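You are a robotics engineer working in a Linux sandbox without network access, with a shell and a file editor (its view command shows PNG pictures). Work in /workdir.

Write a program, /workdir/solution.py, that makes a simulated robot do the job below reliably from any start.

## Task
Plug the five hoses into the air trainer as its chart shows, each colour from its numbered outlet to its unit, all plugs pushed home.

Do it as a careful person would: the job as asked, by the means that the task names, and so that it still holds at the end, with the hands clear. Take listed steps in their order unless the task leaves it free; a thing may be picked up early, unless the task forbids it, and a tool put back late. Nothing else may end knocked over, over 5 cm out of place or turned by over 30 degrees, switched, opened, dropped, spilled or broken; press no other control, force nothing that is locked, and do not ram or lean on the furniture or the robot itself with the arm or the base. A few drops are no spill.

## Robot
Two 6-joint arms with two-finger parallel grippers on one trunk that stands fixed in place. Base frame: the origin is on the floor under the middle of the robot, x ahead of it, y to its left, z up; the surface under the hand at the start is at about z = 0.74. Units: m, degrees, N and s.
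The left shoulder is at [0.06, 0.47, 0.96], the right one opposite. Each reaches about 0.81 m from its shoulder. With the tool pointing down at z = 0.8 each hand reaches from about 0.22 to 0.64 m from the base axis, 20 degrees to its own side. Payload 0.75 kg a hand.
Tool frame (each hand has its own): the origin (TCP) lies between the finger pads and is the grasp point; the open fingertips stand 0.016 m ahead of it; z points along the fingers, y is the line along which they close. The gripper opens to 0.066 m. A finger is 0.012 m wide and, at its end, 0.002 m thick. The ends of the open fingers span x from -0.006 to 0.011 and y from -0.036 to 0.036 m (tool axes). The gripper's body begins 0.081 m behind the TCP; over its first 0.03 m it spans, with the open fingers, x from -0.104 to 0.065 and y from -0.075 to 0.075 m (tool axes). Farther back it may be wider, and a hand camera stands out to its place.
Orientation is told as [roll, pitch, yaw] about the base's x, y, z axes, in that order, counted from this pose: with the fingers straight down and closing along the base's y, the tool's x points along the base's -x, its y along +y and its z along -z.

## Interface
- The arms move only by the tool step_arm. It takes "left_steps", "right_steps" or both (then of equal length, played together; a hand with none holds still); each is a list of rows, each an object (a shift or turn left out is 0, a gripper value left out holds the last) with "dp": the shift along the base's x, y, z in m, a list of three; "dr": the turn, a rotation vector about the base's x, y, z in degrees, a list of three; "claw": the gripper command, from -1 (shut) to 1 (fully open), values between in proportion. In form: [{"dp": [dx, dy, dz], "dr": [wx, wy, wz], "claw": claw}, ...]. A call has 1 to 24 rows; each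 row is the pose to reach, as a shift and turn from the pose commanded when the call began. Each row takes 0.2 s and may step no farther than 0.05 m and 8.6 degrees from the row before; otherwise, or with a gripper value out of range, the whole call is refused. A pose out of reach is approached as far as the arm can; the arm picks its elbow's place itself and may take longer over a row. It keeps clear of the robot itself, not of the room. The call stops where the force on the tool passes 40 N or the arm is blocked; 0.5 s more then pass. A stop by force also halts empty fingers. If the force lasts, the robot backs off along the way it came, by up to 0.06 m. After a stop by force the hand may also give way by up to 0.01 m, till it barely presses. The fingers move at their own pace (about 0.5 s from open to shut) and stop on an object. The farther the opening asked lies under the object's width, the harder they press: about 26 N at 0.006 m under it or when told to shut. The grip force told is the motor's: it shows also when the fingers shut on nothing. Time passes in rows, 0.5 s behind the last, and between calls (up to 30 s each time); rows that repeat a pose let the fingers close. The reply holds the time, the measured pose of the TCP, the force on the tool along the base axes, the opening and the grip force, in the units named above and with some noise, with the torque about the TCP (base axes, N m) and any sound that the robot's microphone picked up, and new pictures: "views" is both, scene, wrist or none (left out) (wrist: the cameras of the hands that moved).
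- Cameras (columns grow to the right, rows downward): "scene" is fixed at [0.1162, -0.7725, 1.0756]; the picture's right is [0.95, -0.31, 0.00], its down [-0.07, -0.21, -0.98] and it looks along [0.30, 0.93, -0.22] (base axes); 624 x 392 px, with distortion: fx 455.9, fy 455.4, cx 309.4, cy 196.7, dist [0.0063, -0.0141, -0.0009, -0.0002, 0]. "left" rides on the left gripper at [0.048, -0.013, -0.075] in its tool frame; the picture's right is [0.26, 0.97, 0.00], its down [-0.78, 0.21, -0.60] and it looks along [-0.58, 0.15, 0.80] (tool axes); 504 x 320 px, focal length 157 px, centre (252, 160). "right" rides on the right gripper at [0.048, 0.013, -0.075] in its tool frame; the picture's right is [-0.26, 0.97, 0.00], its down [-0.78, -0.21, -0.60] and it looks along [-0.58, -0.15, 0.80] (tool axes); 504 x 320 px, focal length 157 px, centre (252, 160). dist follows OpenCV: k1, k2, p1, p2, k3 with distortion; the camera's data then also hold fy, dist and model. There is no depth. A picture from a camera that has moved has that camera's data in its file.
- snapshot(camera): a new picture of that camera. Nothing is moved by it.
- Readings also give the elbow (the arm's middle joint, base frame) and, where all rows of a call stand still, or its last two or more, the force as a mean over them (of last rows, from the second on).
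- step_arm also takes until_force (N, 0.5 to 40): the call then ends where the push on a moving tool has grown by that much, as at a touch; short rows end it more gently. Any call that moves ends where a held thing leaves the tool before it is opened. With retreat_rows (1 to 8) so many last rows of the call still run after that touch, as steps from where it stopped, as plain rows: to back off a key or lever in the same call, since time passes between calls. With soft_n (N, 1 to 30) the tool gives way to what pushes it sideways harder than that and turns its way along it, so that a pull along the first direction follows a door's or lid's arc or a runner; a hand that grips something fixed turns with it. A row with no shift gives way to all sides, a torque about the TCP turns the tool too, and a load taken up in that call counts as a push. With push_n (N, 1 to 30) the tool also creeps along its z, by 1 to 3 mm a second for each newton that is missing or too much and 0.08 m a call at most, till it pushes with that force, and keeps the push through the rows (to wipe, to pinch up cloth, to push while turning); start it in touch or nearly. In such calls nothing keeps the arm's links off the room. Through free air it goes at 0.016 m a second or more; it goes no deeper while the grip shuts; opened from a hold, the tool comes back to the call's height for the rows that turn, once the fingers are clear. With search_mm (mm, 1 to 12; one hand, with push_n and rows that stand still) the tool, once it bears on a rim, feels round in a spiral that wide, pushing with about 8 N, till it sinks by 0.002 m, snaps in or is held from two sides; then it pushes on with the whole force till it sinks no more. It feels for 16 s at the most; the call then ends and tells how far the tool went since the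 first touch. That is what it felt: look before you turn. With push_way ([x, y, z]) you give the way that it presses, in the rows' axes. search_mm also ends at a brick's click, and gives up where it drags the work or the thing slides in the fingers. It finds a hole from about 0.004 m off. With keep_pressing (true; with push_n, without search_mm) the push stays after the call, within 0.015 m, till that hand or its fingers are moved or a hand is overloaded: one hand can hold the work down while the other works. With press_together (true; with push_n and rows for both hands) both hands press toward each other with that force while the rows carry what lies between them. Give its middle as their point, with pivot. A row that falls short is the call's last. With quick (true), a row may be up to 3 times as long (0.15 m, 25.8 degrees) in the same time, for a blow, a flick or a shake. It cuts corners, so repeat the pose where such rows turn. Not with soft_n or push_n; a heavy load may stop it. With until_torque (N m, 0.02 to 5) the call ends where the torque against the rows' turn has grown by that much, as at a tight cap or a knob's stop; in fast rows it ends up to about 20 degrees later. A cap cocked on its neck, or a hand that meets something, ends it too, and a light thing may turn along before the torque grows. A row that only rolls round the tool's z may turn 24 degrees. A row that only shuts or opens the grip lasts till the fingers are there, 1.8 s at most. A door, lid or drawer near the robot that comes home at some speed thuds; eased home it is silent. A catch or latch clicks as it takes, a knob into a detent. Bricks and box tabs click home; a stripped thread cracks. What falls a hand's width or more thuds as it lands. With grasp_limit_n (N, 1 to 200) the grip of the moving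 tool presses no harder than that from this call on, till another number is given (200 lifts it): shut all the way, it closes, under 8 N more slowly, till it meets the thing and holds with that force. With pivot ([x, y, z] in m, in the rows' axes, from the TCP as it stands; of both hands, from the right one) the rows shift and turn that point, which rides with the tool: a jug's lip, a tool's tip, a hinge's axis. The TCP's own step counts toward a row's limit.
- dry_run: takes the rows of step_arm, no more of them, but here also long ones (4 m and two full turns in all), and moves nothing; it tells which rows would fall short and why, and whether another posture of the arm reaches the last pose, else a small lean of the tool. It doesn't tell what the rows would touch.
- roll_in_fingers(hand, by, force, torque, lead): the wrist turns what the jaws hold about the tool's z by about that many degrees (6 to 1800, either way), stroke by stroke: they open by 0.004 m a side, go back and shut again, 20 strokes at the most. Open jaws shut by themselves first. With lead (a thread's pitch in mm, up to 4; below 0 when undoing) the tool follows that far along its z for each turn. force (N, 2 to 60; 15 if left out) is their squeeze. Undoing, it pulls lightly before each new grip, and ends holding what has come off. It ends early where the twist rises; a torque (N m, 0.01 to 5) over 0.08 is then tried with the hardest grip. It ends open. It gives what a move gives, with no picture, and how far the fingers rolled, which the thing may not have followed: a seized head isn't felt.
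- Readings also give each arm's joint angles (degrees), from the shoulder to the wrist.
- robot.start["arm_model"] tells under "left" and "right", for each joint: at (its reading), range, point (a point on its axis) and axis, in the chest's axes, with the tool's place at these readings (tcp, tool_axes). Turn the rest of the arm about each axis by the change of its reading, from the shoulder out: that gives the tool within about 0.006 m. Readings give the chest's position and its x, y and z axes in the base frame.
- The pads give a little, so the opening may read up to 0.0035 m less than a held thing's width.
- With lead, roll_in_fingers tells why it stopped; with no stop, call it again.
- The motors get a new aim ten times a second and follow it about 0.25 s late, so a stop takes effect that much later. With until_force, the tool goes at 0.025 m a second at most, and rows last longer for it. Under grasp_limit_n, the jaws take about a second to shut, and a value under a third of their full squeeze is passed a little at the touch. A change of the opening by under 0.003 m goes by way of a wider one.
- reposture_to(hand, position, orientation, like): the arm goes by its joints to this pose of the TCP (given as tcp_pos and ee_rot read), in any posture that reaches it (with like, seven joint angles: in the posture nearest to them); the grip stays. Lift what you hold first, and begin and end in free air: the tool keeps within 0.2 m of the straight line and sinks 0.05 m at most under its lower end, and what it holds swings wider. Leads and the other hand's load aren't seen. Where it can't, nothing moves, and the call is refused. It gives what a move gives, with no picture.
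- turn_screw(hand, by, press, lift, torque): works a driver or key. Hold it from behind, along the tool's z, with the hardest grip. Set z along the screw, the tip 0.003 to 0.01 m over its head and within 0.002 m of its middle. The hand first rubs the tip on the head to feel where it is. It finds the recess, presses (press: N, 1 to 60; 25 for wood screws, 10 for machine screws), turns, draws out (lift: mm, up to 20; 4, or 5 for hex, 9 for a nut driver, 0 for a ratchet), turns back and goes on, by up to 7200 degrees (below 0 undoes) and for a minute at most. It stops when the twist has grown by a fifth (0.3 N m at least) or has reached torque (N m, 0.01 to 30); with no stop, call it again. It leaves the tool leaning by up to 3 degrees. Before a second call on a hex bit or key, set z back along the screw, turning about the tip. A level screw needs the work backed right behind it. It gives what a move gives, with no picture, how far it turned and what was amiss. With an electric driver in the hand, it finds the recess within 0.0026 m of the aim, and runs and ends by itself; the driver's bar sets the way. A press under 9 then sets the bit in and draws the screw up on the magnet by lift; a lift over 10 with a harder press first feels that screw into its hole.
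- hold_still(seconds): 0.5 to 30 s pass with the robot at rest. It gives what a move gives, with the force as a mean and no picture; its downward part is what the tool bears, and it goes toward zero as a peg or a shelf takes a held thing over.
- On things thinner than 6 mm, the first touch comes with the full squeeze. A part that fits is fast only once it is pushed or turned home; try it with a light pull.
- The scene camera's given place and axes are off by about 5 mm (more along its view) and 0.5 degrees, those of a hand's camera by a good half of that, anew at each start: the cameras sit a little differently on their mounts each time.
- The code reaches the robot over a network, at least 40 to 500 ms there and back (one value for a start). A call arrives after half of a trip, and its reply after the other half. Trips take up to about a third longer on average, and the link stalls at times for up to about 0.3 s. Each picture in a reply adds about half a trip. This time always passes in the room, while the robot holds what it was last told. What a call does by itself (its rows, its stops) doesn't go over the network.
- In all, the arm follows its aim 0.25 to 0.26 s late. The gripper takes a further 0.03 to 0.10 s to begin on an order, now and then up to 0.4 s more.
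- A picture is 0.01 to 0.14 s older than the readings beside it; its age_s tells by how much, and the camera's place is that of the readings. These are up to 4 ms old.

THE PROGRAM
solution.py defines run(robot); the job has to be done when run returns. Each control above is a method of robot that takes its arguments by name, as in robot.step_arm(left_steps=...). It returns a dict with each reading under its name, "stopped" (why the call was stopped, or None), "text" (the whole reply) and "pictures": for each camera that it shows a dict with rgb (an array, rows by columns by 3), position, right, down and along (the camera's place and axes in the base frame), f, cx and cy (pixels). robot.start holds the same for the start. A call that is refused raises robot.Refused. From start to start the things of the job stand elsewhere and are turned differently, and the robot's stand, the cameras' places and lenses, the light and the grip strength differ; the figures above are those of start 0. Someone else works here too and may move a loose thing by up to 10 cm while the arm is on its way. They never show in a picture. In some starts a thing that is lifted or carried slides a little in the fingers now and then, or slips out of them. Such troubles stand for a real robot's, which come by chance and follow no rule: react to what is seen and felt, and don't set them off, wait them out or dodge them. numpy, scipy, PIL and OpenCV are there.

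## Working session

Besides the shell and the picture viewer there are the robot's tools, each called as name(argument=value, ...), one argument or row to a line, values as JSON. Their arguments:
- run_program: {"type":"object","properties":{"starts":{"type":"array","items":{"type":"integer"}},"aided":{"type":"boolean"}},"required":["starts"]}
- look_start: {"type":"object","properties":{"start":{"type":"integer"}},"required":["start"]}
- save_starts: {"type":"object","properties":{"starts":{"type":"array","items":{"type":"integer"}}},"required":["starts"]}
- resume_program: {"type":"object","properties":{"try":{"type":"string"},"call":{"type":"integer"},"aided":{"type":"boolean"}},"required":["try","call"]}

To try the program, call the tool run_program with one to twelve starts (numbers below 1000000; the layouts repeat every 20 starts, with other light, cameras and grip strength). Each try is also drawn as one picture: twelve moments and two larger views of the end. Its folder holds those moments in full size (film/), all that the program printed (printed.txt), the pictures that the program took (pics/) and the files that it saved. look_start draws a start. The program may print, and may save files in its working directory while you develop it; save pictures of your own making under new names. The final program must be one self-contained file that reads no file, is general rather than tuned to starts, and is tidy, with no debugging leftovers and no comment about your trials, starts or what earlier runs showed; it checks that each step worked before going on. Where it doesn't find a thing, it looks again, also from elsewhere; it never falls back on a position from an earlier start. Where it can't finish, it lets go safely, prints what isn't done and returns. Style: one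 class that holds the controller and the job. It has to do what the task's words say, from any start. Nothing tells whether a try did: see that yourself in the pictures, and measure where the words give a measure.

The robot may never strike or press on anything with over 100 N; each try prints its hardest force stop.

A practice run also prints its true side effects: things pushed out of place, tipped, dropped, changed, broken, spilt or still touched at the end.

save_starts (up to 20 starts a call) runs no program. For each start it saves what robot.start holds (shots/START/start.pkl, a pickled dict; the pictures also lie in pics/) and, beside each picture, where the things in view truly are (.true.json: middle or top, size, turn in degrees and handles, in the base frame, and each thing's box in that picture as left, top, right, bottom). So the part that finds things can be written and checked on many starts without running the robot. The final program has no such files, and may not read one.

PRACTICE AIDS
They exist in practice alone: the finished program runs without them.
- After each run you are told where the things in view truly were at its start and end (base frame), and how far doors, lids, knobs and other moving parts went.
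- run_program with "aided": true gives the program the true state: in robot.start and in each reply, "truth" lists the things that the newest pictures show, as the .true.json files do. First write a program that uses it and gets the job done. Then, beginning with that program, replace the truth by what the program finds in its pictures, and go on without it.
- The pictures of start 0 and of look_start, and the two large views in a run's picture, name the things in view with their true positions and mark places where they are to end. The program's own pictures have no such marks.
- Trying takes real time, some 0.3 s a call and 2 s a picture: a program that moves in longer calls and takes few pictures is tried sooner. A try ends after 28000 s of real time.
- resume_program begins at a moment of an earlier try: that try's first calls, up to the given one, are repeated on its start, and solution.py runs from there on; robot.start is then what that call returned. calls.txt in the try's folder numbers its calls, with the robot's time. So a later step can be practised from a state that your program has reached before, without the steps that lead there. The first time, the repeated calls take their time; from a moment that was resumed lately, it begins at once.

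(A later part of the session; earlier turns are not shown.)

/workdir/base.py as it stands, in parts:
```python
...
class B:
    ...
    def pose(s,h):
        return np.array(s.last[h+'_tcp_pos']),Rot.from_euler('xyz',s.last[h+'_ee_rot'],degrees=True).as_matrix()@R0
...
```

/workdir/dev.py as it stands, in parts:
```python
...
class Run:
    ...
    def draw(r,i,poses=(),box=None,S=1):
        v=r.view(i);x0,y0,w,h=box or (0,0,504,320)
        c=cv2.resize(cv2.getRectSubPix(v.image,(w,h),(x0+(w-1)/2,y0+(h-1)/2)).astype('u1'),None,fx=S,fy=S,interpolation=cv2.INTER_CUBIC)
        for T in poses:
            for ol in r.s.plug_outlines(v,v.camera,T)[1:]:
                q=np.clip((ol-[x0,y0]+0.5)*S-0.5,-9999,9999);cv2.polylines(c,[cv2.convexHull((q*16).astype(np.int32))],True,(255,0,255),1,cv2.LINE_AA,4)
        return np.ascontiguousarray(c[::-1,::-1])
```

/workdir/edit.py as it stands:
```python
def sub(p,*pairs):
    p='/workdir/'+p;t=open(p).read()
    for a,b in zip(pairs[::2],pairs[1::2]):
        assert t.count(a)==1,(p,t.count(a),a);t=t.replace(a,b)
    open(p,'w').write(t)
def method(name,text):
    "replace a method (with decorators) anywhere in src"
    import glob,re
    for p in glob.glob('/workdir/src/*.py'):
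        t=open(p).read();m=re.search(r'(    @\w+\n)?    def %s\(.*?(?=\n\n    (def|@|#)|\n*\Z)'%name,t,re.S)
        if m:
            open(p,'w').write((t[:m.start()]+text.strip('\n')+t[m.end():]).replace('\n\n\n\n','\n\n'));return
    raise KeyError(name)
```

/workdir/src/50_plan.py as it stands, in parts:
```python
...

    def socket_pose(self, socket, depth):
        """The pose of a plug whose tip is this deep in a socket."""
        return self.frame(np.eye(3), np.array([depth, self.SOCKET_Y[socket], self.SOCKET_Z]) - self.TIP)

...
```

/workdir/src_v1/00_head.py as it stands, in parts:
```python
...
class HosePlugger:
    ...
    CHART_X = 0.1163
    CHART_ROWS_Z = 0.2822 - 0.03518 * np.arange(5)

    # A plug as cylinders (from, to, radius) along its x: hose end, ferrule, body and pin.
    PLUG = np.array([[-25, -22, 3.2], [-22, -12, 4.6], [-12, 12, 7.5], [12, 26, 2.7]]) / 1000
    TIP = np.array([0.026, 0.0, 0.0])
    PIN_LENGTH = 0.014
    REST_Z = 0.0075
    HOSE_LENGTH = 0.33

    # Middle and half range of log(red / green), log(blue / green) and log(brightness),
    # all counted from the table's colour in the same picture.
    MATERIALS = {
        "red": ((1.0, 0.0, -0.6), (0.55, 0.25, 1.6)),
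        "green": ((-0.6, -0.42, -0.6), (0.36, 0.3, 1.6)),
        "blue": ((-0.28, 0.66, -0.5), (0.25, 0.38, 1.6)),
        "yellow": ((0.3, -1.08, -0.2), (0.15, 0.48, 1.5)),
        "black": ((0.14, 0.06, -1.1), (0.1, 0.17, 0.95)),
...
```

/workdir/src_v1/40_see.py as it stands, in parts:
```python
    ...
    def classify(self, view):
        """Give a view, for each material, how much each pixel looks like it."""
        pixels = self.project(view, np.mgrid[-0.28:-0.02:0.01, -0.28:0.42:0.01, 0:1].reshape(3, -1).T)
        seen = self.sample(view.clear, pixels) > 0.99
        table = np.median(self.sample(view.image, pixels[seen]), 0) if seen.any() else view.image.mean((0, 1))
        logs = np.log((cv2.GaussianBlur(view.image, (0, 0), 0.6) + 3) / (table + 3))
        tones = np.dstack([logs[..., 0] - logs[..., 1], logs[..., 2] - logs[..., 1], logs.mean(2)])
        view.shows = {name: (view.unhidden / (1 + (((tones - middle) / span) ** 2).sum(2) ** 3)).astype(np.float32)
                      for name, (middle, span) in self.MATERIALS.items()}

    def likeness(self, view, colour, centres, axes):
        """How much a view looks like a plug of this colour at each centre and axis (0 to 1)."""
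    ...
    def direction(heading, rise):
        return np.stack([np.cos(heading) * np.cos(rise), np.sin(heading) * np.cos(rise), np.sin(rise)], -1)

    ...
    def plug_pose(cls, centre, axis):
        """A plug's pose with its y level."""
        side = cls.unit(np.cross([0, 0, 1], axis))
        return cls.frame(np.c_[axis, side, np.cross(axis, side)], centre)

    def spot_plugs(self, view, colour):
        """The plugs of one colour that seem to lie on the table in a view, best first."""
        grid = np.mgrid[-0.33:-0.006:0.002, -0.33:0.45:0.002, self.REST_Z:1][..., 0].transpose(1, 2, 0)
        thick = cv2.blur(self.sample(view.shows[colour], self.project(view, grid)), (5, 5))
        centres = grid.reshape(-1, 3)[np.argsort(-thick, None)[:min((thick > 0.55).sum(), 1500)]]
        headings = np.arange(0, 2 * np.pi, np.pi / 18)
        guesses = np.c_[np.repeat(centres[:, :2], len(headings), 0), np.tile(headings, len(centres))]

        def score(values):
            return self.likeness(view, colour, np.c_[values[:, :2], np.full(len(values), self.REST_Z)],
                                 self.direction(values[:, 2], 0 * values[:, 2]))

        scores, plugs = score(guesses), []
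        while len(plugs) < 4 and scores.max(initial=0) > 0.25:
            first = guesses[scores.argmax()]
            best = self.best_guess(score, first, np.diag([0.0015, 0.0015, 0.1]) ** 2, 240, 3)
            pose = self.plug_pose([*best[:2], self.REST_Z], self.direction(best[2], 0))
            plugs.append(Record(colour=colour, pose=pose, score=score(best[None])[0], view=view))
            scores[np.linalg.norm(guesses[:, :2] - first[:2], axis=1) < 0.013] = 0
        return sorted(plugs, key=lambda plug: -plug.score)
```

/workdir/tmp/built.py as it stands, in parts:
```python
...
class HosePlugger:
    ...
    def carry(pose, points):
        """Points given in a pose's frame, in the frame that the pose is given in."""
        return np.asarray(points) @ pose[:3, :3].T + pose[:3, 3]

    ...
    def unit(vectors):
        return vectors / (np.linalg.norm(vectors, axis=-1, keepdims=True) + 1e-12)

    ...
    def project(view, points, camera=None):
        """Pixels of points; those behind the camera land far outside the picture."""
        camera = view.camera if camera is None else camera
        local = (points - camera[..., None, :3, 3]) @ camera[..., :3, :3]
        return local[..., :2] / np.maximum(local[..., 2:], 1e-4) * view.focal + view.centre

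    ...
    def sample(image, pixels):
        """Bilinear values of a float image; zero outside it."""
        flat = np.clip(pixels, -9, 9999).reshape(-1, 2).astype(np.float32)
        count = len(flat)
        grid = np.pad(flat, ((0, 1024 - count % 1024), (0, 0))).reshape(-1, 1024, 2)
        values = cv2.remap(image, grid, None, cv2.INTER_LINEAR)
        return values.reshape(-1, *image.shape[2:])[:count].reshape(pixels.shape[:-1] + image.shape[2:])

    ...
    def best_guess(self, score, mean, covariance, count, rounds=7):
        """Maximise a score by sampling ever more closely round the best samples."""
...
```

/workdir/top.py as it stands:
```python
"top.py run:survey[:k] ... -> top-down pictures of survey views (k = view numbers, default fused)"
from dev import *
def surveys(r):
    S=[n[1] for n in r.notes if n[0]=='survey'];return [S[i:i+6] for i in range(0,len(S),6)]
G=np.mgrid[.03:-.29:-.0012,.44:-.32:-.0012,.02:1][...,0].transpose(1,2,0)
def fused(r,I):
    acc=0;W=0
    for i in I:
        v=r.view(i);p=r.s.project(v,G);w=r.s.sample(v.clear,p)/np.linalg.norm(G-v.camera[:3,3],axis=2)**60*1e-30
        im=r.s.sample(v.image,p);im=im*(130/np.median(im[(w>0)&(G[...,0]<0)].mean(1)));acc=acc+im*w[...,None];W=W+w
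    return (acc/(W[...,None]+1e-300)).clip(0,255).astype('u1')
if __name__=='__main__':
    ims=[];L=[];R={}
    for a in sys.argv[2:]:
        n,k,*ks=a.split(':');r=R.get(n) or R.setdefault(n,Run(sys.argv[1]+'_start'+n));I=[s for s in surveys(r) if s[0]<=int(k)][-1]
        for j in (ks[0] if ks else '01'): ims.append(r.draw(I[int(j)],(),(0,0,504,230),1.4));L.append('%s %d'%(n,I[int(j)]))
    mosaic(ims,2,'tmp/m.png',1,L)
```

View /workdir/tmp/m.png

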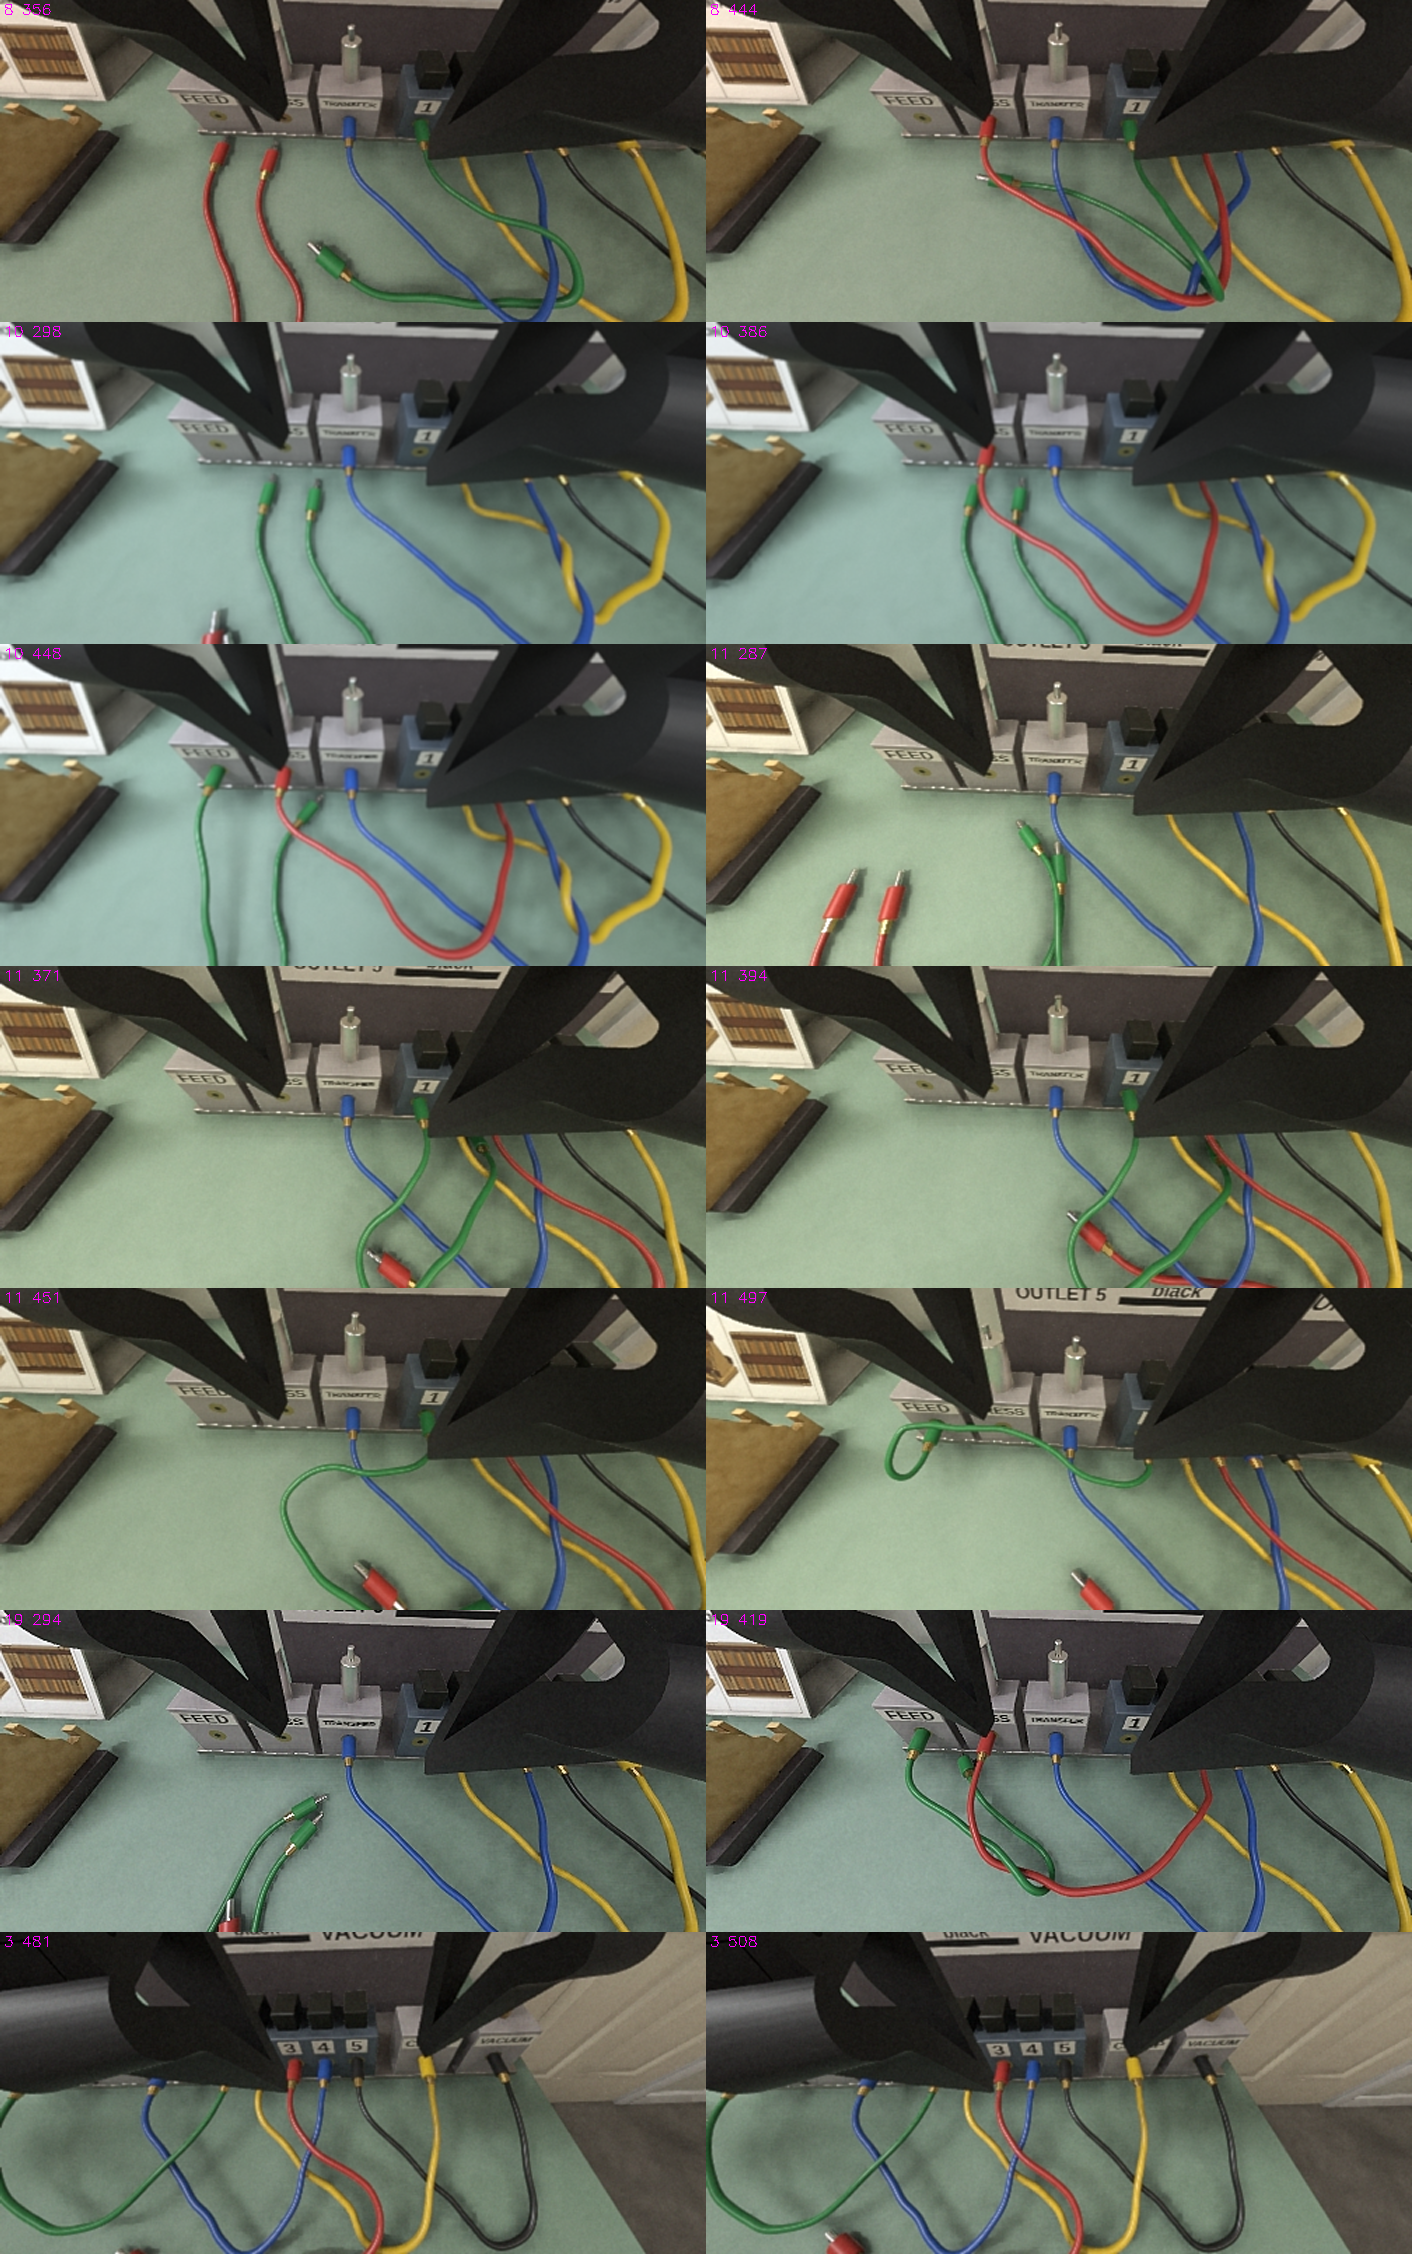

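```bash
cd /workdir
cat > src/42_trace.py <<'E'

    def carve(self, views):
        """For each colour, how well all views agree that it fills each cell of the space over the table."""
        cells = (np.indices(self.CELLS).transpose(1, 2, 3, 0) * self.CELL + self.CORNER).astype(np.float32)
        weights = np.full(self.CELLS, 0.1, np.float32)
        sums = {colour: weights * np.float32(np.log(0.3)) for colour in self.COLOURS}
        for view in views:
            camera = view.camera.astype(np.float32)
            pixels = self.project(view, cells, camera).astype(np.float32)
            weight = self.sample(view.clear, pixels) * 0.1 / ((cells - camera[:3, 3]) ** 2).sum(-1)
            weights = weights + weight
            hiding = 0.35 * np.max([view.shows[name] for name in self.COLOURS], 0)
            for colour in self.COLOURS:
                sums[colour] += weight * self.sample(np.log(0.04 + np.maximum(view.shows[colour], hiding)), pixels)
        return {colour: np.exp(total / weights) for colour, total in sums.items()}

    def agreement(self, views, colour, values):
        """How much the views look like a plug at each row of x, y, z, heading and rise (0 to 1)."""
        centres, axes = values[:, :3], self.direction(values[:, 3], values[:, 4])
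        total, weights = 0.0, 0.05
        for view in views:
            seen = [self.sample(view.unhidden, self.project(view, centres + reach * axes)) for reach in (-0.02, 0.02)]
            weight = seen[0] * seen[1] * 0.01 / ((centres - view.camera[:3, 3]) ** 2).sum(1) ** 2
            total, weights = total + weight * self.likeness(view, colour, centres, axes), weights + weight
        sunk = self.REST_Z + 0.01 * np.abs(axes[:, 2]) - centres[:, 2]
        return total / weights - 30 * np.maximum(sunk, 0) - 6 * np.clip(-sunk, 0, 0.008)

    def spot_plugs(self, views, colour, space):
        """The loose plugs of one colour that the views seem to show, best first."""
        thick = ndimage.uniform_filter(space, 3, mode="constant")
        peaks = np.argwhere((thick > 0.42) & (thick == ndimage.maximum_filter(thick, (1, 1, 7))))
        wide = ndimage.uniform_filter(space, (5, 5, 3), mode="constant")[tuple(peaks.T)]
        centres = peaks[np.argsort(-wide)[:400]] * self.CELL + self.CORNER
        turns = np.mgrid[0:2 * np.pi:np.pi / 12, -0.5:0.6:0.5].reshape(2, -1).T
        guesses = np.c_[np.repeat(centres, len(turns), 0), np.tile(turns, (len(centres), 1))]
        scores, plugs = self.agreement(views, colour, guesses), []
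        for socket in self.plugged:
            scores[np.linalg.norm(guesses[:, :3] - self.socket_pose(socket)[:3, 3], axis=1) < 0.014] = 0
        while len(plugs) < 3 and scores.max(initial=0) > 0.15:
            first = guesses[scores.argmax()]
            best = self.best_guess(lambda values: self.agreement(views, colour, values), first,
                                   np.diag([0.002, 0.002, 0.004, 0.12, 0.2]) ** 2, 500, 5)
            plugs.append(Record(colour=colour, pose=self.plug_pose(best[:3], self.direction(*best[3:])),
                                score=self.agreement(views, colour, best[None])[0]))
            for place in (first, best):
                scores[np.linalg.norm((guesses[:, :3] - place[:3]) * [1, 1, 0.5], axis=1) < 0.013] = 0
        return sorted(plugs, key=lambda plug: -plug.score)

    def trace_hose(self, space, start, end=None):
        """Follow a hose from a plug's pose, to its other plug if that is known: its points and how well they fit."""
        space = ndimage.gaussian_filter(space, 0.6)
        count = round(self.HOSE_LENGTH / self.HOSE_STEP)
        bends = np.mgrid[-0.6:0.61:0.15, -0.5:0.51:0.25].reshape(2, -1).T
        paths, ways, scores = self.carry(start, [[self.TAIL]]), -start[None, :3, 0], np.zeros(1)
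        for left in range(count)[::-1]:
            sides = self.unit(np.cross([0, 0, 1], ways))
            ways = self.unit(ways[:, None] + bends[:, :1] * sides[:, None] + bends[:, 1:] * np.cross(ways, sides)[:, None])
            points = paths[:, -1:] + self.HOSE_STEP * ways
            found = ndimage.map_coordinates(space, ((points - self.CORNER) / self.CELL).T, order=1, cval=0.25).T
            on_table = (points[..., 0] > self.TABLE_EDGE) & (points[..., 1] > self.TABLE_EDGE)
            scores = (scores[:, None] + found - (bends ** 2) @ [0.7, 1.2] - 0.8 * np.abs(points[..., 2])
                      - 200 * np.maximum(0.002 - points[..., 2], 0) * on_table - 200 * np.maximum(points[..., 0], 0))
            if end is not None:
                goal = self.carry(end, self.TAIL - [min(left, 2) * self.HOSE_STEP, 0, 0])
                short = np.linalg.norm(points - goal, axis=2) - max(left - 2, 0) * self.HOSE_STEP
                scores -= 60 * np.maximum(short - 0.004, 0)
            order = np.argsort(-scores, None)
            points, ways = points.reshape(-1, 3), ways.reshape(-1, 3)
            cells = np.floor(points[order] / [0.004, 0.004, 0.008]) @ [1, 1e3, 1e6]
            keep = order[np.sort(np.unique(cells, return_index=True)[1])[:400]]
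            paths = np.concatenate([paths[keep // len(bends)], points[keep, None]], 1)
            ways, scores = ways[keep], scores.ravel()[keep]
        return paths[0], scores[0] / count
E
python - <<'E'
from edit import *
import re
t=open('src/40_see.py').read();t=t[:t.index('\n    def spot_plugs')];open('src/40_see.py','w').write(t)
sub('src/00_head.py','''    HOSE_LENGTH = 0.33
''','''    TAIL = np.array([-0.022, 0.0, 0.0])
    HOSE_LENGTH = 0.33
    HOSE_STEP = 0.0075

    # The space over the table as a grid of cells, and the x and y at which the table ends.
    CORNER = np.array([-0.3, -0.36, 0.0015])
    CELL = 0.003
    CELLS = (100, 266, 30)
    TABLE_EDGE = -0.3
''')
sub('src/50_plan.py','def socket_pose(self, socket, depth):','def socket_pose(self, socket, depth=PIN_LENGTH):')
E
cat > det2.py <<'E'
from top import *
import time
def truths(r,I):
    P=[]
    for i in I:
        o=r.views[i]['origin']
        for t in r.log[i][2].get('truth',[]):
            c=o+t['centre']
            if 'plug' in t['name'] and all(np.linalg.norm(c-q[1])>.004 for q in P) and not (c[0]>-.014 and abs(c[2]-.048)<.003): P.append((t['name'].split()[0],c,t['yaw']+90,t['tilt']-90))
    return P
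COL=dict(red=(255,120,120),green=(0,255,0),blue=(0,255,255),yellow=(255,255,255),black=(255,0,255))
def overlay(r,v,plugs,hoses,S=1.4):
    im=np.ascontiguousarray(r.draw(v.index,[p.pose for p in plugs],(0,0,504,230),S)[::-1,::-1])
    for c,h in hoses.items():
        for q in (r.s.project(v,h)+.5)*S-.5:
            if abs(q).max()<2000: cv2.circle(im,(int(q[0]*16),int(q[1]*16)),20,COL[c],-1,cv2.LINE_AA,4)
    return np.ascontiguousarray(im[::-1,::-1])
if __name__=='__main__':
  for n in sys.argv[1:]:
    r=Run(n);s=r.s
    for I in surveys(r):
        V=[r.view(i) for i in I];s.plugged=V[0].plugged;t0=time.time();sp=s.carve(V);t1=time.time();T=truths(r,I);out=[]
        for c in s.COLOURS:
            k=2-list(s.plugged.values()).count(c)
            if not k: continue
            P=s.spot_plugs(V,c,sp[c]);Tc=[t for t in T if t[0]==c]
            for j,p in enumerate(P):
                d=min([np.linalg.norm(p.pose[:3,3]+.002*p.pose[:3,0]-t[1]) for t in Tc],default=1)*1000
                if (j<k and (d>3.5 or p.score<.6)) or (j>=k and p.score>.3): out.append('%s%d %.2f d%.0f %s'%(c,j-k,p.score,d,(p.pose[:3,3]*1000).round().astype(int)))
            if len(P)<k: out.append(c+' MISSING')
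        print(n[4:],I[0],'%.1f %.1f'%(t1-t0,time.time()-t1),'; '.join(out))
E
python det2.py 017_start0 017_start1 017_start8 017_start3 > tmp/a.txt 2>&1 & sleep 2; python det2.py 017_start10 017_start11 017_start19 017_start4 > tmp/b.txt 2>&1; wait; cat tmp/a.txt tmp/b.txt | awk 'NF>4 || NR<3'
```

```text
start0 32 0.4 2.7 red0 0.49 d73 [-122  360   78]; black-1 0.33 d288 [ -4 107  85]
start0 78 0.3 2.0 red0 0.49 d73 [-122  359   79]; blue0 0.43 d11 [-51  16  17]; black-1 0.60 d100 [ -12 -226   57]; black0 0.49 d99 [ -35 -198   92]; black1 0.33 d271 [ -5 107  85]
start0 120 0.3 1.4 red0 0.50 d74 [-123  360   79]
start0 162 0.6 2.0 red0 0.50 d72 [-121  361   77]; blue0 0.35 d14 [-52  16  20]; yellow-1 0.78 d168 [ -29 -144   71]; yellow0 0.74 d181 [ -19 -157   63]; yellow1 0.67 d2 [-141  -40    8]
start0 203 0.4 1.3 red0 0.48 d73 [-122  360   79]
start0 227 0.3 1.2 red0 0.49 d76 [-123  360   81]
start0 273 0.3 1.3 red0 0.47 d76 [-123  359   81]; green-1 0.44 d1 [-62 154   8]; blue-1 0.73 d132 [-18 154  63]; blue0 0.68 d131 [ -2 154  38]; blue1 0.67 d0 [-61  43   8]
start0 315 0.3 0.8 red0 0.50 d74 [-123  360   80]
start0 333 0.3 0.7 red0 0.47 d77 [-123  360   83]
start0 374 0.3 1.0 red0 0.48 d75 [-123  360   81]; green0 0.69 d8 [-42 183  15]; green1 0.67 d120 [-33 276  84]
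start0 422 0.3 0.6 red0 0.51 d74 [-124  360   80]
start0 467 0.3 0.6 red-1 0.76 d178 [-13  -1  56]; red0 0.71 d178 [-6  3 46]; red1 0.65 d180 [-20  -6  67]
start0 494 0.3 0.6 red-1 0.74 d127 [-15  -2  60]; red0 0.70 d122 [-5  2 45]; red1 0.57 d129 [-30  -4  75]
start0 521 0.3 0.5 red-1 0.74 d118 [-14  -1  56]; red0 0.69 d113 [-5  3 42]; red1 0.65 d2 [-52  99   9]
start0 572 0.3 0.6 red-1 0.74 d223 [-6  3 46]; red0 0.71 d7 [-18 224  53]; red1 0.66 d6 [-11 226  45]
start1 32 0.3 2.3 red0 0.43 d70 [-99 363  72]; green0 0.44 d62 [-118  195   66]; blue0 0.55 d40 [-130   43   43]; yellow0 0.66 d18 [-142  -49   21]; black0 0.40 d108 [ -21 -183   84]
start1 79 0.3 2.3 red0 0.54 d83 [-105  361   86]; green0 0.46 d60 [-117  196   63]; blue0 0.69 d42 [-130   45   45]; yellow-1 0.74 d88 [-142   17   79]; yellow0 0.73 d2 [-139  -32    9]; black-1 0.69 d83 [-15 -75  61]; black0 0.64 d99 [-26 -82  78]; black1 0.63 d5 [-22 -13   9]
start1 97 0.3 2.3 red0 0.45 d12 [-106  326   18]; green0 0.43 d67 [-118  194   70]; blue0 0.71 d38 [-130   43   42]; yellow-2 0.75 d48 [-150   -7   49]; yellow0 0.65 d11 [-146  -47   18]; black-1 0.68 d83 [-13 -77  59]; black0 0.60 d110 [-32 -85  90]; black1 0.42 d188 [  -4 -191   69]
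start1 144 0.3 2.2 red0 0.45 d71 [-100  363   73]; green0 0.46 d60 [-117  195   64]; blue0 0.72 d39 [-130   43   42]; yellow0 0.79 d182 [  -6 -153   43]; yellow1 0.77 d179 [ -12 -151   54]; black-1 0.66 d94 [-23 -80  73]; black0 0.43 d172 [ -22 -176   58]; black1 0.42 d170 [ -10 -179   37]
start1 189 0.3 1.8 red0 0.46 d67 [-99 365  70]; green0 0.37 d64 [-117  194   70]; blue0 0.52 d41 [-129   43   44]; black-1 0.64 d104 [-30 -83  82]; black0 0.54 d48 [-28  16  47]; black1 0.49 d5 [-21 -12   9]
start1 235 0.3 2.3 red0 0.51 d85 [-106  360   89]; green0 0.39 d65 [-117  194   72]; blue0 0.65 d166 [-23 -43  67]; blue1 0.63 d167 [-36 -48  80]; black-1 0.66 d99 [-25 -82  76]; black0 0.42 d40 [-24  13  41]; black1 0.39 d187 [  -8 -188   68]
start1 284 0.4 1.5 red0 0.54 d7 [-78 375  13]; green0 0.42 d60 [-116  194   67]; black-1 0.70 d89 [-18 -78  65]; black0 0.67 d104 [-29 -83  82]; black1 0.44 d172 [ -21 -176   53]
start1 323 0.3 1.7 red0 0.49 d86 [-106  358   90]; green0 0.79 d157 [-20  75  63]; green1 0.79 d165 [-6 71 45]; black-1 0.71 d97 [-24 -80  74]; black0 0.41 d187 [ -12 -188   72]; black1 0.39 d208 [-14 187  71]
start1 366 0.4 1.1 red0 0.44 d70 [-99 364  72]; black-1 0.71 d83 [-12 -75  57]; black0 0.68 d98 [-25 -81  76]; black1 0.41 d187 [ -10 -187   71]
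start1 408 0.3 1.2 red0 0.62 d167 [-40  19  84]; red1 0.62 d176 [-25  11  68]; black-1 0.70 d88 [-18 -78  65]; black0 0.43 d188 [  -8 -188   71]; black1 0.34 d129 [ -10 -108   94]
start1 450 0.4 1.0 black-1 0.71 d86 [-17 -77  63]; black0 0.44 d187 [ -12 -186   74]; black1 0.43 d187 [ -18 -184   80]
start8 32 0.4 3.0 red0 0.71 d79 [-76 240  75]; green-2 0.65 d4 [-109  213   11]; green-1 0.55 d2 [-138  168    8]; blue0 0.57 d88 [-138  -27   82]; black0 0.37 d107 [ -33 -182   91]
start8 73 0.5 3.1 red0 0.72 d79 [-76 241  75]; green-1 0.55 d1 [-139  169    8]; black-1 0.56 d140 [ -22 -218   59]; black0 0.55 d137 [ -31 -210   77]; black1 0.50 d165 [  -9 -244   45]
start8 116 0.3 2.1 red0 0.77 d71 [-74 244  69]; green-2 0.65 d4 [-108  213   10]; green-1 0.56 d2 [-139  170    9]
start8 158 0.4 1.5 red0 0.74 d76 [-76 242  72]; green-1 0.55 d2 [-137  168    8]; yellow0 0.78 d162 [  -4 -153   40]; yellow1 0.77 d158 [ -17 -151   59]
start8 204 0.4 2.4 red0 0.68 d84 [-76 239  81]; green-1 0.55 d2 [-137  168    8]
start8 246 0.5 1.3 red0 0.72 d81 [-75 241  77]; green-2 0.62 d4 [-108  214   10]; green-1 0.53 d1 [-138  168    8]; blue0 0.62 d187 [-20 -42  64]; blue1 0.61 d187 [-37 -50  82]
start8 288 0.3 0.8 red0 0.74 d78 [-75 241  74]; green-1 0.54 d2 [-139  170    8]
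start8 330 0.4 1.0 red0 0.76 d65 [-58 224  65]; green0 0.76 d154 [-20  75  61]; green1 0.75 d163 [-5 71 43]
start8 356 0.3 1.0 red0 0.76 d54 [-55 227  55]; green0 0.77 d149 [-27  77  70]; green1 0.75 d146 [-37  79  81]
start8 400 0.3 1.0 red0 0.62 d174 [-36  17  80]; red1 0.61 d179 [-28  12  73]; green0 0.82 d149 [-8 71 47]; green1 0.81 d145 [-14  76  56]
start8 444 0.4 0.4 green-1 0.77 d153 [-21  76  64]; green0 0.77 d153 [-31  78  75]; green1 0.64 d158 [-4 70 42]
start3 32 0.4 2.3 red0 0.46 d58 [-153  292   61]; blue0 0.51 d81 [-130  123   84]; black-1 0.42 d385 [  0 190  80]; black0 0.36 d449 [-16 260  77]
start3 76 0.3 2.4 red0 0.45 d63 [-153  292   63]; blue0 0.54 d89 [-130  126   92]; black-1 0.58 d133 [ -12 -225   58]; black0 0.49 d125 [ -20 -217   64]; black1 0.38 d405 [-13 260  74]
start3 120 0.6 1.6 red0 0.44 d60 [-154  291   61]; blue0 0.56 d63 [-128  118   67]
start3 163 0.5 1.6 red0 0.46 d58 [-153  292   61]; blue0 0.55 d82 [-129  125   85]; yellow0 0.68 d172 [ -24 -155   67]; yellow1 0.45 d160 [ -36 -139   84]
start3 203 0.3 1.2 red0 0.45 d58 [-153  292   61]; blue0 0.52 d72 [-129  121   75]
start3 242 0.3 1.2 red0 0.45 d59 [-153  292   61]; blue0 0.73 d166 [-15 -36  58]; blue1 0.68 d170 [ -6 -35  45]
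start3 287 0.4 1.1 red0 0.47 d59 [-153  292   61]; blue0 0.73 d113 [-15 -36  58]; blue1 0.70 d110 [ -7 -34  46]
start3 333 0.3 0.8 red0 0.45 d57 [-153  292   60]
start3 374 0.3 1.0 red0 0.46 d58 [-153  292   61]; green-1 0.76 d168 [-27  82  70]; green0 0.75 d162 [-40  90  85]; green1 0.65 d184 [-32  60  76]
start3 417 0.4 0.6 red0 0.41 d62 [-152  292   62]
start3 443 0.3 0.4 red0 0.82 d66 [-206  205   75]
start3 481 0.3 0.6 red0 0.67 d202 [-6  1 46]; red1 0.55 d193 [-29  -2  74]
start3 508 0.3 0.6 red0 0.71 d198 [-17  -3  62]; red1 0.65 d199 [-6  3 44]
start3 532 0.3 0.6 red0 0.71 d197 [-14  -3  58]; red1 0.65 d191 [-30  -3  74]
start3 556 0.4 0.6 red0 0.65 d196 [-5  2 44]; red1 0.57 d189 [-28  -3  72]
start10 32 0.5 2.8 red0 0.55 d25 [-178  238   30]; green0 0.66 d51 [-57 228  53]; yellow0 0.50 d36 [-157  -73   39]; black0 0.39 d70 [ -39 -125   67]
start10 70 0.3 2.5 red0 0.79 d5 [-179  231   12]; green0 0.66 d13 [-48 189  19]; blue0 0.64 d63 [-173   86   71]; black-1 0.51 d132 [ -18 -243   59]; black0 0.51 d132 [ -12 -245   48]; black1 0.51 d111 [ -16 -221   53]
start10 112 0.4 1.8 red0 0.54 d26 [-176  239   33]; green0 0.64 d18 [-50 189  24]; blue0 0.58 d69 [-174   86   77]; yellow0 0.48 d35 [-157  -73   38]
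start10 156 0.3 1.7 red0 0.53 d25 [-178  238   31]; green0 0.65 d44 [-55 231  46]; blue0 0.55 d76 [-172   84   81]; yellow0 0.76 d152 [ -13 -153   53]; yellow1 0.57 d155 [ -27 -158   72]
start10 218 0.3 1.3 red0 0.53 d25 [-178  238   30]; green0 0.61 d49 [-55 230  52]; blue0 0.31 d92 [-151  -28   15]
start10 257 0.3 1.4 red0 0.57 d24 [-178  238   31]; green0 0.72 d45 [-53 231  48]; blue0 0.54 d76 [-161   92   83]
start10 298 0.3 0.9 red0 0.53 d24 [-177  238   32]; green0 0.63 d56 [-58 227  57]
start10 339 0.3 0.9 red0 0.70 d216 [-34  16  78]; red1 0.70 d223 [-24  11  67]; green0 0.67 d41 [-54 232  45]
start10 386 0.4 0.4 green-2 0.73 d7 [-44 191  15]; green0 0.44 d44 [-58 230  47]
start10 404 0.3 0.3 green-2 0.70 d5 [-43 191  13]; green0 0.43 d40 [-56 232  43]
start10 448 0.4 0.4 green-1 0.89 d7 [-32 202  13]; green0 0.82 d26 [-39 198  30]; green1 0.65 d109 [-12 299  55]
start10 466 0.3 0.4 green-1 0.88 d5 [-31 202  12]; green0 0.82 d18 [-36 199  23]; green1 0.57 d108 [-15 298  55]
start10 484 0.3 0.4 green-1 0.91 d6 [-32 202  13]; green0 0.74 d112 [ -7 304  48]; green1 0.67 d109 [-11 300  53]
start10 502 0.3 0.4 green-1 0.81 d8 [-33 201  14]; green0 0.68 d110 [-11 300  54]; green1 0.59 d62 [-55 191  64]
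start10 520 0.3 0.4 green-1 0.88 d9 [-34 201  17]; green0 0.66 d109 [-12 299  53]; green1 0.59 d71 [-59 189  73]
start11 32 0.3 2.0 red0 0.38 d49 [-126  305   56]; green0 0.52 d22 [-62 176  30]; yellow0 0.37 d43 [-105  -14   49]; black0 0.41 d344 [-30 183  79]
start11 77 0.3 2.0 red0 0.40 d48 [-125  307   54]; green0 0.52 d19 [-61 176  27]; blue0 0.60 d52 [-150  124   58]; yellow0 0.35 d43 [-105  -14   49]; black-1 0.56 d110 [ -11 -225   54]; black0 0.42 d103 [ -33 -197   88]; black1 0.41 d104 [ -23 -208   74]
start11 122 0.3 1.5 red0 0.38 d50 [-125  306   55]; green0 0.53 d13 [-59 177  21]; blue0 0.38 d65 [-161   84   66]; yellow0 0.37 d39 [-104  -14   46]
start11 164 0.3 1.7 red0 0.40 d49 [-126  306   55]; green0 0.53 d18 [-60 177  26]; blue0 0.62 d53 [-150  124   59]; yellow0 0.70 d167 [ -19 -157   62]; yellow1 0.65 d171 [ -31 -163   79]
start11 204 0.3 1.3 red0 0.40 d49 [-126  306   55]; green0 0.51 d23 [-62 175  30]; blue0 0.59 d33 [-145  121   37]
start11 245 0.3 1.5 red0 0.39 d50 [-125  306   55]; green0 0.54 d14 [-60 177  22]; blue0 0.74 d176 [-15 -36  58]; blue1 0.70 d177 [ -7 -34  47]
start11 287 0.4 1.0 red0 0.39 d48 [-125  306   54]; green0 0.50 d14 [-60 176  22]
start11 332 0.4 1.1 red0 0.40 d50 [-126  306   56]; green-1 0.78 d101 [-30  80  74]; green0 0.76 d109 [-39  83  84]; green1 0.42 d6 [-28   0  13]
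start11 371 0.3 1.0 red-1 0.72 d180 [-15  -3  59]; red0 0.62 d182 [-26  -9  76]; red1 0.54 d176 [-39  -6  84]; green-1 0.73 d98 [-28  79  71]; green0 0.73 d105 [-36  82  80]; green1 0.31 d9 [-22   0  10]
start11 394 0.3 1.0 red-1 0.72 d173 [-15  -4  59]; red0 0.64 d1 [-126  116    9]; red1 0.51 d170 [-41  -6  86]; green-1 0.76 d128 [-36  82  80]; green0 0.76 d123 [-30  80  73]; green1 0.72 d137 [-48  86  92]
start11 451 0.4 1.0 red0 0.66 d191 [-15  -1  58]; red1 0.56 d187 [-41  -4  86]; green-1 0.75 d148 [-35  82  79]; green0 0.58 d1 [-160   54    9]; green1 0.33 d155 [-20  80  67]
start11 497 0.3 0.6 red0 0.75 d187 [-14  -2  57]; red1 0.56 d183 [-41  -6  85]
start19 32 0.5 2.9 red0 0.83 d42 [-198  279   41]; green0 0.60 d57 [-81 189  62]; blue0 0.40 d44 [-114   67   48]; yellow0 0.48 d46 [-120   -2   50]; black-2 0.26 d158 [-200 -317   10]; black-1 0.22 d124 [-152 -316   12]
start19 77 0.4 2.6 red0 0.81 d44 [-199  278   43]; green0 0.64 d30 [-72 193  34]; blue0 0.39 d44 [-114   67   48]; yellow0 0.47 d47 [-119   -2   51]; black-1 0.65 d123 [ -30 -206   86]
start19 119 0.3 1.9 red0 0.79 d31 [-198  286   33]; green0 0.63 d20 [-71 195  27]; blue0 0.41 d42 [-115   65   47]; yellow0 0.45 d48 [-120   -2   52]
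start19 159 0.3 3.3 red0 0.82 d41 [-198  279   41]; green0 0.68 d8 [-67 198  15]; blue0 0.41 d37 [-115   64   43]; yellow-1 0.81 d174 [  -7 -153   44]; yellow0 0.80 d168 [ -16 -149   58]; yellow1 0.73 d1 [-132  -42    8]
start19 203 0.4 2.6 red0 0.80 d36 [-199  283   37]; green0 0.62 d32 [-72 193  36]; blue0 0.39 d40 [-114   65   46]
start19 248 0.3 2.0 red0 0.81 d32 [-199  285   33]; green0 0.65 d31 [-73 193  35]; blue0 0.71 d162 [-20 -39  66]; blue1 0.67 d163 [ -2 -33  38]
start19 294 0.3 1.3 red0 0.80 d39 [-198  281   39]; green0 0.63 d26 [-70 194  31]
start19 335 0.3 1.0 red0 0.69 d176 [-37  17  82]; red1 0.63 d194 [-34 -10  79]
start19 377 0.3 0.3 green-1 0.33 d6 [-126  133   13]
start19 419 0.4 0.5 green0 0.65 d58 [-13 298  54]; green1 0.44 d83 [-51 228  81]
start4 32 0.3 2.2 red0 0.77 d70 [-183  249   71]; green-1 0.90 d33 [-71 206  39]; green0 0.89 d1 [-71 161   8]; yellow0 0.39 d7 [-87 -27  10]; black0 0.37 d79 [  -6 -188   31]
start4 104 0.3 2.2 red0 0.80 d71 [-184  248   72]; green-1 0.89 d41 [-74 204  45]; green0 0.87 d2 [-71 161   8]; yellow0 0.49 d6 [-86 -28   9]; black-1 0.55 d104 [ -26 -210   79]; black0 0.32 d262 [ -6 107  90]
start4 147 0.3 1.8 red0 0.81 d68 [-184  250   68]; green0 0.87 d45 [-75 204  49]; yellow0 0.40 d8 [-115  -76   12]
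start4 189 0.3 1.7 red0 0.79 d70 [-183  248   71]; green0 0.86 d39 [-74 205  44]; blue0 0.39 d74 [-162   -8   76]; yellow0 0.80 d153 [ -12 -150   53]; yellow1 0.79 d155 [  -8 -152   47]
start4 229 0.3 1.5 red0 0.82 d68 [-184  250   68]; green0 0.82 d51 [-77 202  55]; blue0 0.37 d94 [-153   37   84]
start4 274 0.4 1.5 red0 0.81 d69 [-184  250   69]; green0 0.84 d49 [-76 202  54]; blue0 0.70 d139 [-20 -40  65]; blue1 0.63 d143 [-26 -43  75]
start4 317 0.4 1.0 red0 0.79 d68 [-184  251   68]; green-1 0.89 d35 [-72 206  40]; green0 0.82 d2 [-71 161   8]
start4 356 0.3 0.9 red0 0.60 d240 [-29  -8  74]; red1 0.58 d240 [-37 -13  81]; green0 0.69 d57 [-82 198  63]
start4 397 0.3 0.3 green-1 0.49 d32 [-76 161  39]; green0 0.46 d1 [-69 211   8]
start4 439 0.4 0.5 green0 0.64 d142 [-26  77  70]; green1 0.62 d153 [-2 70 42]
```

```bash
cd /workdir && python - <<'E'
from edit import *
method('agreement','''
    def agreement(self, views, colour, known, values):
        """How much the views look like one more plug at each row of x, y, z, heading and rise (0 to 1)."""
        centres, axes = values[:, :3], self.direction(values[:, 3], values[:, 4])
        total, weights, doubt = 0.0, 0.04, 0.0
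        for view in views:
            eye = view.camera[:3, 3]
            pixels = self.project(view, centres + np.array([-0.018, -0.006, 0, 0.006, 0.018])[:, None, None] * axes)
            seen = self.sample(view.unhidden, pixels)
            weight = seen.min(0) * 0.01 / ((centres - eye) ** 2).sum(1) ** 2
            for pose in known:
                weight *= np.linalg.norm(np.cross(pose[:3, 3] - eye, self.unit(centres - eye)), axis=1) > 0.01
            total, weights = total + weight * self.likeness(view, colour, centres, axes), weights + weight
            doubt = doubt + (seen - self.sample(view.shows["hose"], pixels))[1:4].mean(0) ** 2
        sunk = self.REST_Z + 0.01 * np.abs(axes[:, 2]) - centres[:, 2]
        return total / weights / (1 + doubt) - np.interp(sunk, [-0.1, -0.008, 0, 0.01], [0.2, 0.05, 0, 0.3])
''')
method('spot_plugs','''
    def spot_plug(self, views, colour, space, known):
        """The likeliest plug of one colour besides the known ones: its pose and score."""
        thick = ndimage.uniform_filter(space, (5, 5, 3), mode="constant")
        peaks = np.argwhere(thick == ndimage.maximum_filter(thick, (1, 1, 7)))
        centres = peaks * self.CELL + self.CORNER
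        worth = thick[tuple(peaks.T)] - 2 * centres[:, 2]
        for pose in known:
            worth[np.linalg.norm(centres - pose[:3, 3], axis=1) < 0.015] = 0
        turns = np.mgrid[0:2 * np.pi:np.pi / 12, -0.5:0.6:0.5].reshape(2, -1).T
        guesses = np.c_[np.repeat(centres[np.argsort(-worth)[:300]], len(turns), 0), np.tile(turns, (300, 1))]

        def score(values):
            return self.agreement(views, colour, known, values)

        scores, found = score(guesses), []
        for _ in range(3):
            first = guesses[scores.argmax()]
            found.append(self.best_guess(score, first, np.diag([0.002, 0.002, 0.004, 0.12, 0.2]) ** 2, 500, 6))
            scores[np.linalg.norm(guesses[:, :3] - first[:3], axis=1) < 0.01] = -1
        scores = score(np.array(found))
        best = found[scores.argmax()]
        return self.plug_pose(best[:3], self.direction(*best[3:])), scores.max()
''')
sub('src/40_see.py','''                      for name, (middle, span) in self.MATERIALS.items()}
''','''                      for name, (middle, span) in self.MATERIALS.items()}
        view.shows["hose"] = np.max([view.shows[colour] for colour in self.COLOURS], 0)
''')
sub('src/42_trace.py','''0.35 * np.max([view.shows[name] for name in self.COLOURS], 0)''','''0.35 * view.shows["hose"]''')
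t=open('det2.py').read();t=t[:t.index("if __name__")]+'''
def analyse(r,I):
    s=r.s;V=[r.view(i) for i in I];s.plugged=V[0].plugged;sp=s.carve(V);plugs=[];ends={}
    for c in s.COLOURS:
        known=[s.socket_pose(k) for k,x in s.plugged.items() if x==c]
        while len(known)<2:
            p,sc=s.spot_plug(V,c,sp[c],known);known.append(p);plugs.append(Record(colour=c,pose=p,score=sc))
        ends[c]=known
    return V,sp,plugs,ends
if __name__=='__main__':
  for n in sys.argv[1:]:
    r=Run(n);s=r.s;seen=set();D=[]
    for I in surveys(r):
        V,sp,plugs,ends=analyse(r,I);T=truths(r,I);out=[]
        for p in plugs:
            d=min([np.linalg.norm(p.pose[:3,3]+.002*p.pose[:3,0]-t[1]) for t in T if t[0]==p.colour],default=1)*1000;D.append((d,p.score))
            key=(p.colour,*(p.pose[:2,3]*40).round(),d>5)
            if (d>5 or p.score<.4) and key not in seen: seen.add(key);out.append('%s %.2f d%.0f %s'%(p.colour,p.score,d,(p.pose[:3,3]*1000).round().astype(int)))
        if out: print(n[4:],I[0],'; '.join(out))
    print(n,len(D),np.percentile(D,[10,50,90],axis=0).T.round(2).ravel())
''';open('det2.py','w').write(t)
E
cat > par.sh <<'E'
python $1 017_start0 017_start1 017_start8 017_start3 > tmp/a.txt 2>&1 & sleep 2; python $1 017_start10 017_start11 017_start19 017_start4 > tmp/b.txt 2>&1; wait; cat tmp/a.txt tmp/b.txt | head -70
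E
time sh par.sh det2.py
```

```text
start0 78 black 0.26 d194 [-163 -310    8]
start0 162 yellow 0.44 d6 [-141  -41   13]
start0 273 green 0.32 d2 [-63 152  10]
start0 467 red 0.31 d1 [-145  106    9]
start0 521 red 0.53 d6 [-53 100  12]
start0 572 red 0.65 d8 [-19 223  54]
017_start0 68 [1.23 1.88 3.69 0.53 0.74 0.82]
start1 97 black 0.51 d86 [-16 -74  66]
start1 189 black 0.52 d27 [-6  6 20]
start1 235 black 0.38 d38 [-22  13  37]
start1 323 black 0.34 d188 [  -4 -191   62]
start1 366 black 0.35 d203 [ -8 188  35]
start1 408 black 0.29 d371 [-244 -309   10]
017_start1 64 [ 1.19  1.94 34.89  0.51  0.77  0.87]
start8 444 green 0.27 d152 [-27  81  77]
017_start8 58 [0.92 1.85 2.66 0.52 0.79 0.86]
017_start3 65 [1.06 1.57 3.31 0.54 0.77 0.84]
start10 448 green 0.88 d6 [-32 202  13]
017_start10 61 [1.04 2.16 3.5  0.76 0.83 0.88]
start11 332 green 0.41 d5 [-28  -1  14]
start11 394 green 0.13 d130 [-32  83  84]
017_start11 59 [1.01 1.63 2.59 0.62 0.78 0.83]
start19 32 red 0.86 d10 [-197  298   14]; black 0.26 d154 [-196 -315   13]; black 0.25 d177 [-200 -347    8]
start19 77 black 0.22 d188 [-139 -312    8]
start19 377 green 0.25 d4 [-124  129   15]
017_start19 55 [ 0.97  1.54 10.32  0.6   0.82  0.89]
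017_start4 55 [0.75 1.4  2.08 0.8  0.88 0.92]
real	3m12.902s
user	5m19.544s
sys	0m2.417s
```

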